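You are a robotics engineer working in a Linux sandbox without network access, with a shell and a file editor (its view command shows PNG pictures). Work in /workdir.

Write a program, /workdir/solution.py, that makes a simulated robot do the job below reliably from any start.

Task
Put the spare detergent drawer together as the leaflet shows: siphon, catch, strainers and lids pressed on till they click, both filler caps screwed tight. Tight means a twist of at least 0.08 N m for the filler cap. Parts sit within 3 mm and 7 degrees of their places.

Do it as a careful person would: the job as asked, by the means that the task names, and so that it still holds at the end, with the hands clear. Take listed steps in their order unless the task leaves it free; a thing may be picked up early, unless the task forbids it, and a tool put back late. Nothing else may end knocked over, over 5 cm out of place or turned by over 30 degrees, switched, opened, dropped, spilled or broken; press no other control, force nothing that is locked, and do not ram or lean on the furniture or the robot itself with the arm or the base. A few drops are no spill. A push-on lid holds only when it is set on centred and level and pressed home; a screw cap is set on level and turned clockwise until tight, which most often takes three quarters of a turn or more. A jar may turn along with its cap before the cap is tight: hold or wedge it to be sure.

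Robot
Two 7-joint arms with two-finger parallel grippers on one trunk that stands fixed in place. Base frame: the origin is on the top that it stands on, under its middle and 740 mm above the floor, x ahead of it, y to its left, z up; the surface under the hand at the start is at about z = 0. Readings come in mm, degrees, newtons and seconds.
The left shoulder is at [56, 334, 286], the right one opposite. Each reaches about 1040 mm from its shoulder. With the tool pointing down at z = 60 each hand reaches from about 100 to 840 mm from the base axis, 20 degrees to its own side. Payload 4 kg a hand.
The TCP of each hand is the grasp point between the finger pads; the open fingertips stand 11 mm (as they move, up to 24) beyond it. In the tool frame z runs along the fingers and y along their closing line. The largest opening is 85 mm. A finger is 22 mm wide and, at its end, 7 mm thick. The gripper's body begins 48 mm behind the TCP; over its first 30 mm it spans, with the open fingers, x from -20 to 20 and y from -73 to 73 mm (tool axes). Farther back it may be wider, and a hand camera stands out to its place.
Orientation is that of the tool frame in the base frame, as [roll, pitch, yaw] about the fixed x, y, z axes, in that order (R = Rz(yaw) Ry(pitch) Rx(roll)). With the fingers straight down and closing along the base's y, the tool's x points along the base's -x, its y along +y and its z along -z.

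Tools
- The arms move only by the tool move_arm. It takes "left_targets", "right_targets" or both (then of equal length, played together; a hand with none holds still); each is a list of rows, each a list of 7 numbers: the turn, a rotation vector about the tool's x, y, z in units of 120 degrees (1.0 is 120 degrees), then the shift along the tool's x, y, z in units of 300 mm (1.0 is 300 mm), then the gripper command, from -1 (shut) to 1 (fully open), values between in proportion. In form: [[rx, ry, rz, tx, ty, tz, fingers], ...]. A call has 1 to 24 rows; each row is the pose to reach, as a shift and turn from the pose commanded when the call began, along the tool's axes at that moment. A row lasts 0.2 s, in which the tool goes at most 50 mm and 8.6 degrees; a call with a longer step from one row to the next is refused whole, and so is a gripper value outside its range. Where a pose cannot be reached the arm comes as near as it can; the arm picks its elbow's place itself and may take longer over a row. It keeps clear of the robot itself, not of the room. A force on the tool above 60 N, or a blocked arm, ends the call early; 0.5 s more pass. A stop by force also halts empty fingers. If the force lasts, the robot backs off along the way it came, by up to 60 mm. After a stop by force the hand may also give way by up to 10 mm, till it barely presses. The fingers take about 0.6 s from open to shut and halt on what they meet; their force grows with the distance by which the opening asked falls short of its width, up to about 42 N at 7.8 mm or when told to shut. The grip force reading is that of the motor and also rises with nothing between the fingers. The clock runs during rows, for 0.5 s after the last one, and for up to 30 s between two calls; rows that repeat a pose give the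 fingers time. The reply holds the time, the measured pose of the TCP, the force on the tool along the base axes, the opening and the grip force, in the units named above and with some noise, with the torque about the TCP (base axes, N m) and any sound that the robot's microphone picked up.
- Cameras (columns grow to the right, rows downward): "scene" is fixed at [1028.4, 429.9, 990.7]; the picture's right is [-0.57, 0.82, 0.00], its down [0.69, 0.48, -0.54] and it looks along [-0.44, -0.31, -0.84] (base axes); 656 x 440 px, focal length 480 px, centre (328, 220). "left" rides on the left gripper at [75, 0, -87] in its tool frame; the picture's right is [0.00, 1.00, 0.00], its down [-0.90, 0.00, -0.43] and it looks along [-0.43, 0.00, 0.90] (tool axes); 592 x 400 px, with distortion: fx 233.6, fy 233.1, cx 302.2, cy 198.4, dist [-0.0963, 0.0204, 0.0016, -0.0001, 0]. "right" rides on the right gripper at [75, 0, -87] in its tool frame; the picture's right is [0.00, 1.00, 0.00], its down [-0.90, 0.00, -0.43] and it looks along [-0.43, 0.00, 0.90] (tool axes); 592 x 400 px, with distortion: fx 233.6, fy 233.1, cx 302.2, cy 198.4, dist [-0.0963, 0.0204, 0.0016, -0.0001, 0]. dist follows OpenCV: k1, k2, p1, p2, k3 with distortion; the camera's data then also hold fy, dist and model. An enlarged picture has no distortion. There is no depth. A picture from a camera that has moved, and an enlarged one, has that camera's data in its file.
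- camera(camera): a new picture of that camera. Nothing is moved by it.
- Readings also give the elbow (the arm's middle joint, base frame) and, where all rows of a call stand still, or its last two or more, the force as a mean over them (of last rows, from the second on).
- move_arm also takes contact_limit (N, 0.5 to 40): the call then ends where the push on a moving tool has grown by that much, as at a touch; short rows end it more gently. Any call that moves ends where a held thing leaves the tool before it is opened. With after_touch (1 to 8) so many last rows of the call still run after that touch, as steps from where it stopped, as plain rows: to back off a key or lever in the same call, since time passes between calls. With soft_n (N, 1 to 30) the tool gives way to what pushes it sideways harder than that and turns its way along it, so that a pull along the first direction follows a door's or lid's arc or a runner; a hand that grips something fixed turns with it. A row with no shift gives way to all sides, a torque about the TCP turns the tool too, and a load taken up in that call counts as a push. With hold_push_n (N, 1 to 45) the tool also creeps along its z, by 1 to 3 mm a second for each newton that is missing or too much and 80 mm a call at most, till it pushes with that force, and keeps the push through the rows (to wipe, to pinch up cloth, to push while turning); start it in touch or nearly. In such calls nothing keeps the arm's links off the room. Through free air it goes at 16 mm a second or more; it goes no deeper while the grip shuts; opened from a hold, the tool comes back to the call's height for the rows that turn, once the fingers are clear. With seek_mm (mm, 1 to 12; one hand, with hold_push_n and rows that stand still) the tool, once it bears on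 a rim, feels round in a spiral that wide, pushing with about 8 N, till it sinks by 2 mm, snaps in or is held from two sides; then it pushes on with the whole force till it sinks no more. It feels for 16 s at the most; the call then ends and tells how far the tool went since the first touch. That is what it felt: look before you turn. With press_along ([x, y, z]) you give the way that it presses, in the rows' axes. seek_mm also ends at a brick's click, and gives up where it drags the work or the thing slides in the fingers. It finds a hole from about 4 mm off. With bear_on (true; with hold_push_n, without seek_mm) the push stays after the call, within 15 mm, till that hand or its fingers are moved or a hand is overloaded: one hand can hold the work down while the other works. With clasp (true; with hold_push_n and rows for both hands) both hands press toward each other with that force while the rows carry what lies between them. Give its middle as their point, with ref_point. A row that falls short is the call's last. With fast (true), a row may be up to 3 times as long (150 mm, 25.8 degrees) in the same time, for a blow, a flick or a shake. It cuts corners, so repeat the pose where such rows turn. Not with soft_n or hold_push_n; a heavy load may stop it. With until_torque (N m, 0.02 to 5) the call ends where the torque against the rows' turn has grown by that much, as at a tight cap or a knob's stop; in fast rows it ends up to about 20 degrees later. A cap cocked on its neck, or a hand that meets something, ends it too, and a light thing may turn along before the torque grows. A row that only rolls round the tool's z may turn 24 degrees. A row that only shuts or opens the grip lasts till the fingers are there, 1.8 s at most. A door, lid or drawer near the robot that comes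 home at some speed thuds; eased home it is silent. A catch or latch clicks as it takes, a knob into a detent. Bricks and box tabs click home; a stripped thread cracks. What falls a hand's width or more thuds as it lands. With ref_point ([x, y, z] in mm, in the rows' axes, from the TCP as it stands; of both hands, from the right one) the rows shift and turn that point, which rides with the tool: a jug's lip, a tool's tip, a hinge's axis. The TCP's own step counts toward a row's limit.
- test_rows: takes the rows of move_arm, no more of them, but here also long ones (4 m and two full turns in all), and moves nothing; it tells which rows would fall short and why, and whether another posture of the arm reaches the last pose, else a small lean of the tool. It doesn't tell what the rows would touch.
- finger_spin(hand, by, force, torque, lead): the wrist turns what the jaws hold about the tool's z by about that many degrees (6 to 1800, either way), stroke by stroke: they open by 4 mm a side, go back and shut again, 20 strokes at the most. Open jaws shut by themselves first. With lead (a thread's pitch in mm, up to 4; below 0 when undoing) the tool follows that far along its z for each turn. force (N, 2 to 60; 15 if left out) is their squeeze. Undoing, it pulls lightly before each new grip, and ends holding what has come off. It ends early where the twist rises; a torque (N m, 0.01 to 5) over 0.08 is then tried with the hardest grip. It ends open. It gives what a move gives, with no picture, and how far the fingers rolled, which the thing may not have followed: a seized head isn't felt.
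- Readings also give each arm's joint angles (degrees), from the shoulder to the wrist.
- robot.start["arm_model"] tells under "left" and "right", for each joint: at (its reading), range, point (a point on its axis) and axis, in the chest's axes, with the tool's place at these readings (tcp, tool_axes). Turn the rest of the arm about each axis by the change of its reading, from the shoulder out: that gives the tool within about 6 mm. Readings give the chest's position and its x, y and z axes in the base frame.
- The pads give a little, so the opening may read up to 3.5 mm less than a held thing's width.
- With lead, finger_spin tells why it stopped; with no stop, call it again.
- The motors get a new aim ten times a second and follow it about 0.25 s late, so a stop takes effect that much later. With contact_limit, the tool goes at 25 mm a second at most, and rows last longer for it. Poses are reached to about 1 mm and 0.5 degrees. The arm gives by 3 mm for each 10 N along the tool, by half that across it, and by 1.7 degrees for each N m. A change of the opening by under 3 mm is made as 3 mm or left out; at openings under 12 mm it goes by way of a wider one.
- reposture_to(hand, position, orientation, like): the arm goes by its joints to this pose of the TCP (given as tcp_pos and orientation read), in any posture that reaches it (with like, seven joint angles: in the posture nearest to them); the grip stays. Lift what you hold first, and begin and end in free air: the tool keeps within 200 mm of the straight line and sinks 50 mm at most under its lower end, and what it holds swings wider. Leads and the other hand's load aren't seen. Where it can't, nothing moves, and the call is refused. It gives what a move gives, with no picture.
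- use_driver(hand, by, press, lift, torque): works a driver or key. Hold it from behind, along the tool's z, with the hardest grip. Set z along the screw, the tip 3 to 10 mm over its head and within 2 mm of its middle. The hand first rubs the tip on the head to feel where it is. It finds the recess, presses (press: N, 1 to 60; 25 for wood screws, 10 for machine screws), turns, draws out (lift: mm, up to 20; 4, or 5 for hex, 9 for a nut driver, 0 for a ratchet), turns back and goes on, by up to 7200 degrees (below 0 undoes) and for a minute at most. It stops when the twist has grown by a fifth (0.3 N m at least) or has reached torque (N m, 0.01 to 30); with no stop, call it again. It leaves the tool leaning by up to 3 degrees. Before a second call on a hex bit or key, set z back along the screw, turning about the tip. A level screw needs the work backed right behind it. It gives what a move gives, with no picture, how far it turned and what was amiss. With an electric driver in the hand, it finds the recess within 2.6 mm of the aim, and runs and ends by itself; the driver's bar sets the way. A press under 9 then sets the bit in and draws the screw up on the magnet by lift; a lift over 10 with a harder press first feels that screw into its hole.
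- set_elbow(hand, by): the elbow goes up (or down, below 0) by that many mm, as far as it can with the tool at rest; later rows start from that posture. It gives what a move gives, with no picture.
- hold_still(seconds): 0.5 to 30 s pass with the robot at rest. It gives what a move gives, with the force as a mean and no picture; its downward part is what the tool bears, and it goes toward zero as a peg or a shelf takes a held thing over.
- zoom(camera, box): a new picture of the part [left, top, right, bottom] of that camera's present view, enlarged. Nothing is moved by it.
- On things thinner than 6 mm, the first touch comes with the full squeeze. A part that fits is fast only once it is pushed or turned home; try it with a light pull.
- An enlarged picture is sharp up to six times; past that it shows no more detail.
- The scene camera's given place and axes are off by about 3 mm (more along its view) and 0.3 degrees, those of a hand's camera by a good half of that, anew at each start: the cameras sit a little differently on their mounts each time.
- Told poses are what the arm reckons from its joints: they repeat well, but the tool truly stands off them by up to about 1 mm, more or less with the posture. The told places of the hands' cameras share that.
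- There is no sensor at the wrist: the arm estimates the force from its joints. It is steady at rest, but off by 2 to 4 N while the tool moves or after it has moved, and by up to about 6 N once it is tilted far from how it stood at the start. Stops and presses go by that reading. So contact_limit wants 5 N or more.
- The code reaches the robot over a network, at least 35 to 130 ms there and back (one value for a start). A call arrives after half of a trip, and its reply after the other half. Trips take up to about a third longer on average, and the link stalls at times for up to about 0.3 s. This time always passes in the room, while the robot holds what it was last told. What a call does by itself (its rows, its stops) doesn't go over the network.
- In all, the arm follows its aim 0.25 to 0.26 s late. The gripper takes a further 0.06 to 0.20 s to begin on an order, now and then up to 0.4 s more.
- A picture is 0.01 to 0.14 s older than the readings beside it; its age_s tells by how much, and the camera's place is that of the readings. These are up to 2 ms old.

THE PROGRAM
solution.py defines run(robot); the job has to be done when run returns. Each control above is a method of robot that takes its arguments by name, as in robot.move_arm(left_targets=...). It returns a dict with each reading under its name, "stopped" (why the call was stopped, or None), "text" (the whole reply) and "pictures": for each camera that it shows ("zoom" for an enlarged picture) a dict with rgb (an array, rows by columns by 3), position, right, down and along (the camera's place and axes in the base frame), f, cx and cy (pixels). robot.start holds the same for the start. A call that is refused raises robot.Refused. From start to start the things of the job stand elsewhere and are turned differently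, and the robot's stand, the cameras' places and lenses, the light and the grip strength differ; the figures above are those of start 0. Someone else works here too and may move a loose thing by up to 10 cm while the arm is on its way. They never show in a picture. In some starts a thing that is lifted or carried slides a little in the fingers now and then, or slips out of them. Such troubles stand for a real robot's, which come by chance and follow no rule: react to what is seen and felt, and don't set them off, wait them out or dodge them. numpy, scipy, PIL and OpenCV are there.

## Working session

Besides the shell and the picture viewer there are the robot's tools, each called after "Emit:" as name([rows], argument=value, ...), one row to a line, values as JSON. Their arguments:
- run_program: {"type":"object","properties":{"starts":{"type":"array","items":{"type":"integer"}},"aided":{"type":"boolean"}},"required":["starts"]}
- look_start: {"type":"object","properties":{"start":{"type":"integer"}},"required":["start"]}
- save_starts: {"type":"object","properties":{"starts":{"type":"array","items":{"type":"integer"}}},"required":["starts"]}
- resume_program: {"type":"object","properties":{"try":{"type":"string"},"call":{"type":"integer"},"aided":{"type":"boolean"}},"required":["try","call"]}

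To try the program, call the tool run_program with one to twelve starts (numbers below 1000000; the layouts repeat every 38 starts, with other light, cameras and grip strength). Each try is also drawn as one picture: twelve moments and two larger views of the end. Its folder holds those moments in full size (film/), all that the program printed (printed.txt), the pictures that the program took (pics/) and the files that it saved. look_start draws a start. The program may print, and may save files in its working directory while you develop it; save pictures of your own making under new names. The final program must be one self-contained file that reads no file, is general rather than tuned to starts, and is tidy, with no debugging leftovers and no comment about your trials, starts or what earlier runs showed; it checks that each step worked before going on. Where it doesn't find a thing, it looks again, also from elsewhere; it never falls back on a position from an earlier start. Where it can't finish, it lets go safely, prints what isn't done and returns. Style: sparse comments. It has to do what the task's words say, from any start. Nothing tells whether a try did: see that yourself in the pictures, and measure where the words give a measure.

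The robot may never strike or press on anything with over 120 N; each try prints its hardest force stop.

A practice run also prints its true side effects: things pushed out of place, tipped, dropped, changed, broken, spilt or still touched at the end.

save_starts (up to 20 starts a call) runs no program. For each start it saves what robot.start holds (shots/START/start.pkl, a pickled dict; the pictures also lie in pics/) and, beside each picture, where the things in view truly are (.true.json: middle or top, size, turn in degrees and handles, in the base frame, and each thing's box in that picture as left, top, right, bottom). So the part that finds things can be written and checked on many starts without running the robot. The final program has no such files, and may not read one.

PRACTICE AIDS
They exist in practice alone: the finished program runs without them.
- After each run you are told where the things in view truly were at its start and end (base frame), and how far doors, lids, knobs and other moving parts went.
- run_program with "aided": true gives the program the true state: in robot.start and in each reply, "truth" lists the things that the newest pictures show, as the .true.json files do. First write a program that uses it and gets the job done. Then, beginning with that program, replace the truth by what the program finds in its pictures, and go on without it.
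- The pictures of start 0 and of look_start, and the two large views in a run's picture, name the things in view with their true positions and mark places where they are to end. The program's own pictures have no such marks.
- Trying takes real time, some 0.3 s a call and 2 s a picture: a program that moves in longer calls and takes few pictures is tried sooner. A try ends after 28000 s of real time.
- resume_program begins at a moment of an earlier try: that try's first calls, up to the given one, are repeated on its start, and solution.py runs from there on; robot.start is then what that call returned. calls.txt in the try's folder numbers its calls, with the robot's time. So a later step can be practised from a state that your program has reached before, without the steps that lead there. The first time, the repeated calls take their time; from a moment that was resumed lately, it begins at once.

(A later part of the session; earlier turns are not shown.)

Emit:
resume_program(try="021_start22", call=354)

```text
start 22: the program crashed; ended at 465 s after 1 calls; force stops 0; side effects: dose cap0 is still touched; picture: runs/022_start22/film.png
truly, at the start (base frame, mm): detergent drawer tray middle [325.0, 0.0, 23.0], turned -90.0 degrees; powder flap middle [567.0, 311.0, 32.0], turned -133.0 degrees; drawer front middle [430.0, -283.0, 37.0], turned 69.0 degrees; detergent tank middle [340.0, 144.0, 30.0], turned -93.0 degrees; softener tank middle [370.0, -137.0, 30.0], turned 100.0 degrees; siphon cap middle [240.0, -363.0, 11.0], turned 154.0 degrees; release catch middle [266.0, 350.0, 9.0], turned 96.0 degrees; strainer middle [481.0, 51.0, 9.0], turned 169.0 degrees; detergent tank lid middle [252.0, 229.0, 11.0], turned 92.0 degrees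; filler cap middle [407.0, 264.0, 8.0], turned 31.0 degrees; strainer middle [495.0, -122.0, 9.0], turned -53.0 degrees; softener tank lid middle [202.0, -255.0, 11.0], turned -75.0 degrees; filler cap middle [226.0, -451.0, 8.0], turned -166.0 degrees; catch block middle [428.0, 330.0, 9.0], turned -90.0 degrees; leaflet middle [636.0, -38.0, 133.0], turned -91.0 degrees; dish brush middle [648.0, 530.0, 20.0], turned -82.0 degrees
truly, at the end (base frame, mm): detergent drawer tray middle [324.0, 0.0, 23.0], turned -90.0 degrees; powder flap middle [322.0, 0.0, 36.0], turned -90.0 degrees; drawer front middle [430.0, -283.0, 37.0], turned 69.0 degrees; detergent tank middle [332.0, 57.0, 34.0], turned -90.0 degrees; softener tank middle [305.0, -57.0, 34.0], turned 90.0 degrees; siphon cap middle [404.0, -56.0, 36.0], turned 179.0 degrees; release catch middle [421.0, 0.0, 45.0], turned 91.0 degrees; detergent tank lid middle [332.0, 56.0, 70.0], turned 90.0 degrees; softener tank lid middle [305.0, -57.0, 69.0], turned -90.0 degrees; filler cap middle [226.0, -451.0, 8.0], turned -166.0 degrees; catch block middle [428.0, 330.0, 9.0], turned -90.0 degrees; leaflet middle [636.0, -38.0, 133.0], turned -91.0 degrees
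Traceback (most recent call last):
  File "solution.py", line 1535, in run
    show('start',r); stop=False
    ~~~~^^^^^^^^^^^
  File "solution.py", line 1533, in show
    def show(w,r): log(w,'j7',round(L.q[6],1),'p',L.T[:3,3],'F',L.force,'Mz',r['left_moment'][2],'o',L.opening,r["left joints allow a turn about the tool's z of"])
                                                                                                               ~^^^^^^^^^^^^^^^^^^^^^^^^^^^^^^^^^^^^^^^^^^^^^^^^^^
KeyError: "left joints allow a turn about the tool's z of"
```

```bash
cd /workdir && ./lg 022 200 | grep -v "hold="
```

```text
(no output)
```

```bash
cd /workdir && sed -i "s/,r\[\"left joints allow a turn about the tool's z of\"\])/)/" dev/e7.py && python3 dev/build.py dev/truth.py dev/spy.py runs/021_start22/state0290.pkl dev/e7.py
```

```text
(no output)
```

Emit:
resume_program(try="021_start22", call=354)

```text
start 22: the program ran to its end; ended at 492 s after 20 calls; force stops 0; side effects: none; picture: runs/023_start22/film.png
truly, at the start (base frame, mm): detergent drawer tray middle [325.0, 0.0, 23.0], turned -90.0 degrees; powder flap middle [567.0, 311.0, 32.0], turned -133.0 degrees; drawer front middle [430.0, -283.0, 37.0], turned 69.0 degrees; detergent tank middle [340.0, 144.0, 30.0], turned -93.0 degrees; softener tank middle [370.0, -137.0, 30.0], turned 100.0 degrees; siphon cap middle [240.0, -363.0, 11.0], turned 154.0 degrees; release catch middle [266.0, 350.0, 9.0], turned 96.0 degrees; strainer middle [481.0, 51.0, 9.0], turned 169.0 degrees; detergent tank lid middle [252.0, 229.0, 11.0], turned 92.0 degrees; filler cap middle [407.0, 264.0, 8.0], turned 31.0 degrees; strainer middle [495.0, -122.0, 9.0], turned -53.0 degrees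; softener tank lid middle [202.0, -255.0, 11.0], turned -75.0 degrees; filler cap middle [226.0, -451.0, 8.0], turned -166.0 degrees; catch block middle [428.0, 330.0, 9.0], turned -90.0 degrees; leaflet middle [636.0, -38.0, 133.0], turned -91.0 degrees; dish brush middle [648.0, 530.0, 20.0], turned -82.0 degrees
truly, at the end (base frame, mm): detergent drawer tray middle [325.0, -1.0, 23.0], turned -90.0 degrees; powder flap middle [323.0, -1.0, 36.0], turned -90.0 degrees; drawer front middle [430.0, -283.0, 37.0], turned 69.0 degrees; detergent tank middle [333.0, 56.0, 34.0], turned -90.0 degrees; softener tank middle [306.0, -57.0, 34.0], turned 90.0 degrees; siphon cap middle [405.0, -57.0, 36.0], turned 179.0 degrees; release catch middle [422.0, -1.0, 45.0], turned 90.0 degrees; detergent tank lid middle [333.0, 56.0, 69.0], turned 90.0 degrees; filler cap middle [333.0, 56.0, 83.0], turned -117.0 degrees; softener tank lid middle [306.0, -57.0, 69.0], turned -90.0 degrees; filler cap middle [226.0, -451.0, 8.0], turned -166.0 degrees; catch block middle [428.0, 330.0, 9.0], turned -90.0 degrees; leaflet middle [636.0, -38.0, 133.0], turned -91.0 degrees
```

```bash
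cd /workdir && ./lg 023 200 | grep -v "hold="
```

```text
 465.1 start j7 43.2 p [331.1 55.7 100.5] F [ 0.5 -0.9 -0.1] Mz -0.08 o 34.4
 466.6 push j7 43.3 p [331.5 55.4 100.2] F [-0.8 2.9 15.5] Mz -0.09 o 34.4
 469.2 turn j7 73.3 p [331.6 55.4 99.8] F [-2 2.4 15.4] Mz -0.1 o 34.4
 471.9 #294 move_arm stopped in row 8 (left hand): the torque grew by the amount asked 
 471.9 turn j7 99.6 p [331.8 55.5 99.6] F [0.5 0.5 0.8] Mz 0.03 o 34.4
 473.1 step j7 101.4 p [332.1 55.3 99.3] F [-3.1 4.4 25.5] Mz 0.09 o 34.4
 474.3 step j7 103.7 p [332.3 55.2 99 ] F [-3.1 4.6 26.2] Mz 0.13 o 34.4
 475.5 step j7 106.4 p [332.5 55.2 98.9] F [-2.6 4.6 26.8] Mz 0.11 o 34.4
 476.8 step j7 108.5 p [332.5 55.1 98.7] F [-2.7 2.4 23.2] Mz 0.16 o 34.4
 478.0 step j7 110.4 p [332.5 55 98.5] F [-1.4 4 25.2] Mz 0.14 o 34.4
 479.2 step j7 113.2 p [332.6 55.1 98.3] F [-3.4 3.8 25.4] Mz 0.16 o 34.4
 480.4 step j7 115.2 p [332.6 55 98.1] F [-1.8 3.7 25.1] Mz 0.15 o 34.4
 481.6 step j7 117.5 p [332.7 54.9 97.9] F [-2.8 3.3 24.8] Mz 0.09 o 34.4
 482.9 step j7 120.0 p [332.9 54.6 97.6] F [-1.5 3.9 24.6] Mz -0.01 o 34.4
 484.2 step j7 122.0 p [332.8 54.5 97.4] F [-2.1 3.1 24.8] Mz 0.02 o 34.4
 485.5 step j7 124.7 p [333 54.5 97.2] F [-2.4 3.6 25.4] Mz 0.04 o 34.4
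 486.7 step j7 126.6 p [333.1 54.8 97.1] F [-1.9 2.3 22.6] Mz 0.03 o 34.4
 487.9 step j7 128.9 p [333.2 54.7 96.9] F [-1.7 3.4 25.2] Mz -0.02 o 34.4
 489.1 step j7 131.2 p [333.2 54.7 96.8] F [-1.4 2.4 25.1] Mz -0.1 o 34.4
 492.0 open j7 131.2 p [331.8 55.7 96.1] F [ 0.6 -1.3 0.6] Mz -0.04 o 44.3
```

```bash
cd /workdir && cat > dev/e7.py <<'E'
def run(robot):
    job=restore(robot,STATE); L,R=job.hands
    r=job.robot.hold_still(seconds=.5); L.read(r); R.read(r); L.aim=L.T; L.load=None; L.fingers=-1.
    def show(w,r): log(w,'yaw',r['left_orientation'][2],'p',L.T[:3,3],'F',L.force,'Mz',r['left_moment'][2],'o',L.opening,[round(t['yaw'],1) for t in r.get('truth',[])])
    def roll(deg,n,**k): return L.call('move_arm',left_targets=[[0,0,deg*(i+1)/n/120,0,0,0,L.fingers] for i in range(n)],**k)
    show('start',r); L.grip(50)
    show('free',roll(-30,4))
    for k in range(5): show('free',roll(6,3))
    show('grip',L.grip(0)); show('push',L.push(20,4))
    for k in range(10):
        r=roll(2,2,hold_push_n=20); show('step',r)
        if 'heard' in r: break
    L.push(1,4); show('open',L.grip(50))
E
python3 dev/build.py dev/truth.py dev/spy.py runs/021_start22/state0290.pkl dev/e7.py
```

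```text
(no output)
```

Emit:
resume_program(try="021_start22", call=355)

```text
start 22: the program ran to its end; ended at 534 s after 22 calls; force stops 0; side effects: none; picture: runs/024_start22/film.png
truly, at the start (base frame, mm): detergent drawer tray middle [325.0, 0.0, 23.0], turned -90.0 degrees; powder flap middle [567.0, 311.0, 32.0], turned -133.0 degrees; drawer front middle [430.0, -283.0, 37.0], turned 69.0 degrees; detergent tank middle [340.0, 144.0, 30.0], turned -93.0 degrees; softener tank middle [370.0, -137.0, 30.0], turned 100.0 degrees; siphon cap middle [240.0, -363.0, 11.0], turned 154.0 degrees; release catch middle [266.0, 350.0, 9.0], turned 96.0 degrees; strainer middle [481.0, 51.0, 9.0], turned 169.0 degrees; detergent tank lid middle [252.0, 229.0, 11.0], turned 92.0 degrees; filler cap middle [407.0, 264.0, 8.0], turned 31.0 degrees; strainer middle [495.0, -122.0, 9.0], turned -53.0 degrees; softener tank lid middle [202.0, -255.0, 11.0], turned -75.0 degrees; filler cap middle [226.0, -451.0, 8.0], turned -166.0 degrees; catch block middle [428.0, 330.0, 9.0], turned -90.0 degrees; leaflet middle [636.0, -38.0, 133.0], turned -91.0 degrees; dish brush middle [648.0, 530.0, 20.0], turned -82.0 degrees
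truly, at the end (base frame, mm): detergent drawer tray middle [318.0, 2.0, 23.0], turned -95.0 degrees; powder flap middle [316.0, 1.0, 36.0], turned -95.0 degrees; drawer front middle [430.0, -283.0, 37.0], turned 69.0 degrees; detergent tank middle [331.0, 57.0, 34.0], turned -96.0 degrees; softener tank middle [294.0, -53.0, 34.0], turned 85.0 degrees; siphon cap middle [393.0, -62.0, 36.0], turned 174.0 degrees; release catch middle [415.0, -8.0, 45.0], turned 85.0 degrees; detergent tank lid middle [331.0, 57.0, 69.0], turned 84.0 degrees; filler cap middle [331.0, 57.0, 78.0], turned 173.0 degrees; softener tank lid middle [294.0, -53.0, 69.0], turned -95.0 degrees; filler cap middle [226.0, -451.0, 8.0], turned -166.0 degrees; catch block middle [428.0, 330.0, 9.0], turned -90.0 degrees; leaflet middle [636.0, -38.0, 133.0], turned -91.0 degrees
```

```bash
cd /workdir && ./lg 024 200 | grep -v "hold="
```

```text
 509.8 start yaw 148.9 p [331.8 55.7 95.9] F [-0.4 -0.8 -0.5] Mz -0.03 o 51.2 []
 512.0 free yaw 179.0 p [331.5 55.7 95.8] F [ 0.4 -1.4 -0.3] Mz 0.03 o 51.2 []
 513.3 free yaw 172.8 p [331.4 55.5 95.7] F [ 0.3 -1.6 -0.3] Mz 0.06 o 51.2 []
 514.5 free yaw 166.5 p [331.8 55.3 95.9] F [ 0.6 -0.6 -1.2] Mz 0.02 o 51.2 []
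 515.7 free yaw 160.7 p [331.9 55.8 95.8] F [-0.2 -0.9 0.8] Mz -0.08 o 51.2 []
 516.9 free yaw 154.7 p [331.2 55.7 95.9] F [ 0.7 -1.2 -0.6] Mz -0.03 o 51.2 []
 518.2 free yaw 148.9 p [331.7 55.8 96.2] F [ 0.5 -1 -0.5] Mz -0.09 o 51.2 []
 519.4 grip yaw 149.0 p [331.6 55.8 96.1] F [ 0.5 -1 -0.3] Mz -0.09 o 34.4 []
 520.8 push yaw 148.9 p [331.7 55.5 95.9] F [-2.2 2.9 19.3] Mz -0.1 o 34.4 []
 521.8 step yaw 146.9 p [332.1 55.2 95.7] F [-2.7 3 21.6] Mz 0.07 o 34.4 []
 522.9 step yaw 145.3 p [332.3 54.8 95.4] F [-1.1 1.7 18.4] Mz 0.36 o 34.4 []
 523.9 step yaw 143.3 p [332.4 54.6 94.9] F [-1.6 2.4 19.4] Mz 0.31 o 34.4 []
 524.9 step yaw 141.3 p [332.7 54.3 94.5] F [-1.3 3.3 20.9] Mz 0.36 o 34.4 []
 525.9 step yaw 139.5 p [332.7 54.3 94.1] F [ 1 1.3 17.9] Mz 0.36 o 34.0 []
 527.0 step yaw 137.1 p [332.8 54.6 93.2] F [ 0.9 0.6 18.9] Mz 0.31 o 34.0 []
 528.0 step yaw 135.2 p [332.8 54.5 92.7] F [ 1.3 2.2 18.1] Mz 0.37 o 34.0 []
 529.0 step yaw 133.4 p [333.2 54.1 92.9] F [ 0.2 2.1 19.3] Mz 0.48 o 33.6 []
 530.0 step yaw 131.9 p [333.4 53.8 92.9] F [ 0.1 2.1 21.3] Mz 0.64 o 33.6 []
 531.0 step yaw 130.3 p [333.6 54.2 92.9] F [ 1.4 -0.3 18.1] Mz 0.73 o 33.2 []
 533.7 open yaw 128.8 p [331.3 55.6 92.9] F [ 1.5 -1.8 -1.3] Mz 0.0 o 50.4 []
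```

```bash
cd /workdir && export OPENBLAS_NUM_THREADS=1
cat > dev/shot.py <<'E'
exec(open('/workdir/dev/setup.py').read())
def undist(p):
    K=np.array([[p['f'],0,p['cx']-.5],[0,p.get('fy',p['f']),p['cy']-.5],[0,0,1]]); f=207.
    K2=np.array([[f,0,295.5],[0,f,199],[0,0,1]])
    m=cv2.initUndistortRectifyMap(K,np.array(p['dist']),None,K2,(592,399),cv2.CV_32FC1)
    q=dict(p); q.update(rgb=cv2.remap(np.asarray(p['rgb']),*m,cv2.INTER_CUBIC,borderMode=cv2.BORDER_REPLICATE),f=f,cx=296.,cy=199.5); return q
def hand_views(H):
    out=[]
    for h in H:
        v=View(undist(h.lens)); v.blockers=h.blockers()+h.other.blockers(); v.hand=h; out.append(v)
    return out
E
cat > /tmp/t.py <<'E'
exec(open('/workdir/dev/shot.py').read())
ims=[]
for i in (0,3,5,8,12,17,21,26,31):
    H,room,leaflet,tray,parts=setup(i)
    best=max(hand_views(H),key=lambda v:v.sees(apply(tray.T,tray.shape.at)).mean())
    v=best; g=np.array(list(itertools.product(range(100,700,10),range(-500,500,10),[0])),float); g=g[v.sees(g)]
    c=v.colours(v.project(g)[0][:,None])[:,0]; bal=100/np.median(c,0); rgb=cv2.GaussianBlur(v.rgb*bal,(0,0),1)
    a,b=chroma(rgb); w=np.clip(128+(a-b)*600,0,255).astype(np.uint8)
    ims.append(np.hstack([np.clip(rgb,0,255).astype(np.uint8)[:,:,::-1],cv2.cvtColor(w,cv2.COLOR_GRAY2BGR)]))
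ims=[cv2.resize(m,None,fx=.6,fy=.6,interpolation=cv2.INTER_AREA) for m in ims[:8]]
cv2.imwrite('v/a.png',np.vstack([np.hstack(ims[k:k+2]) for k in range(0,8,2)]))
E
python3 /tmp/t.py
```

```text
(no output)
```

View /workdir/v/a.png

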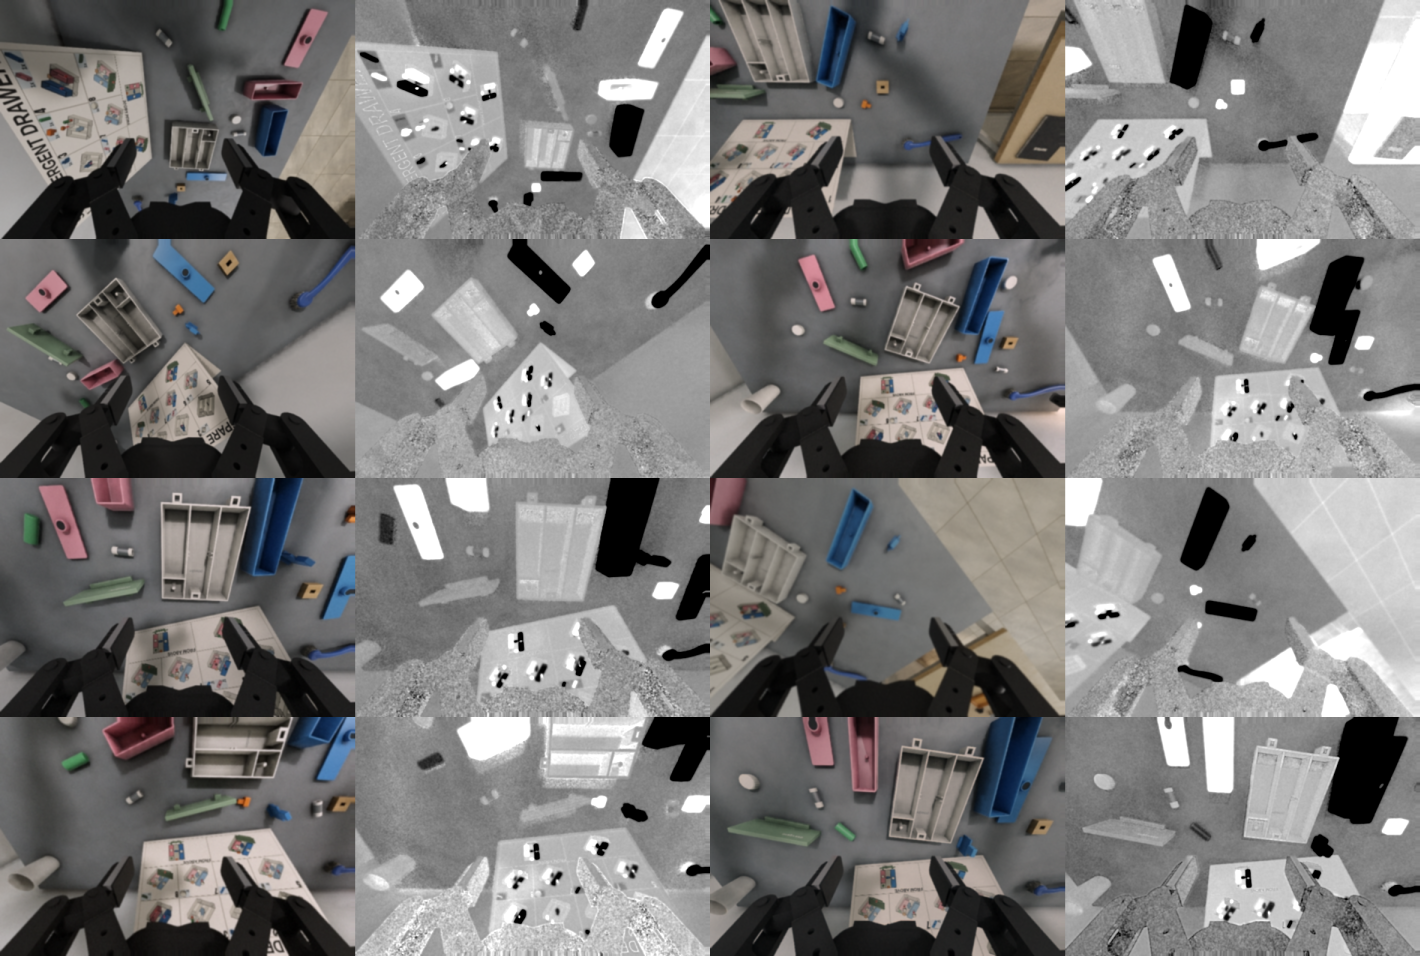

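```bash
cd /workdir && export OPENBLAS_NUM_THREADS=1 && cat > /tmp/t.py <<'E'
exec(open('/workdir/dev/shot.py').read())
acc={}
for i in range(38):
    H,room,leaflet,tray,parts=setup(i)
    for v in hand_views(H):
        al=[t for t in [leaflet,tray]+parts if t.known]; oth=[(t.shape,t.T) for t in al]
        g=np.array(list(itertools.product(range(100,700,15),range(-450,450,15),[0])),float); g=g[v.sees(g)]
        c=v.colours(v.project(g)[0][:,None],1.5)[:,0]; a,b=chroma(c); ok=np.hypot(a-np.median(a),b-np.median(b))<.2
        w=(a-b)[ok]; lo,hi=np.percentile(w,[10,45]); bal=100/np.median(c[ok][(w>lo)&(w<hi)],0)
        def add(n,pts):
            if len(pts)<2: return
            c=v.colours(v.project(pts)[0][:,None],1)[:,0]*bal; a,b=chroma(c); acc.setdefault(n,[]).append(np.c_[(a-b)/2**.5,(a+b)/2**.5,np.log(c.mean(1)/100)][np.random.default_rng(0).integers(len(c),size=20)])
        near=g[np.linalg.norm(g[:,None,:2]-np.array([p.middle[:2] for p in parts if p.known]),axis=-1).min(1)<100]
        near=near[v.sees(near,oth)&v.sees(near+(8,8,0),oth)&v.sees(near-(8,8,0),oth)]; add('table',near)
        for t,pts in [(tray,np.random.uniform((-75,-90,46),(75,90,46),(60,3))),(leaflet,np.random.uniform((-200,-140,3),(200,140,3),(60,3))@turn(X,63.1).T+(0,-29.3,133))]+[(p,circle(12,17)) for p in parts[9:11]]+[(p,np.array([(0,0,4),(0,0,41),(0,0,40)])) for p in parts[5:7]]:
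            if t.known:
                P=apply(t.T,pts)+(9*Z if 'strainer of'==t.name[:11] else 0); add(t.name[:8],P[v.sees(P,[(o.shape,o.T) for o in al if o is not t])])
for n,x in acc.items():
    x=np.vstack(x); print(n,len(x),*[np.percentile(x[:,k],[3,15,50,85,97]) for k in range(3)])
E
python3 /tmp/t.py
```

```text
table 1520 [-0.02 -0.01  0.    0.01  0.04] [-0.04 -0.01  0.    0.01  0.02] [-0.81 -0.29  0.01  0.15  0.27]
tray 1480 [0.05 0.07 0.08 0.1  0.12] [-0.05 -0.03 -0.01  0.    0.02] [-1.04 -0.39  0.17  0.43  0.58]
leaflet 1520 [-0.15  0.05  0.08  0.11  0.21] [-0.11 -0.02  0.01  0.02  0.1 ] [-0.33  0.11  0.52  0.67  0.76]
filler c 1640 [0.03 0.05 0.06 0.08 0.1 ] [-0.01  0.    0.01  0.03  0.04] [0.43 0.59 0.67 0.77 0.83]
strainer 1460 [0.   0.02 0.05 0.07 0.09] [-0.01 -0.    0.01  0.02  0.04] [-0.03  0.22  0.46  0.64  0.73]
```

```bash
cd /workdir && ls && wc -l src/*.py dev/*.py
```

```text
dev
lay.py
lg
meas.py
mont.py
ortho.py
pics
runs
shots
solution.py
src
start0
t1.py
t10.py
t11.py
t2.py
t3.py
t4.py
t5.py
t6.py
t7.py
t8.py
t9.py
v
  234 src/a_geometry.py
  265 src/b_parts.py
  189 src/c_vision.py
   87 src/d_arm.py
  117 src/e_hand.py
  289 src/f_plan.py
  250 src/h_job.py
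   47 dev/base0.py
    5 dev/build.py
   41 dev/e1.py
   31 dev/e2.py
   12 dev/e3.py
   19 dev/e4.py
    5 dev/e5.py
   10 dev/e6.py
   13 dev/e7.py
    1 dev/head.py
   18 dev/lib.py
    9 dev/off.py
   11 dev/setup.py
   11 dev/shot.py
   79 dev/spy.py
   14 dev/truth.py
 1757 total
```

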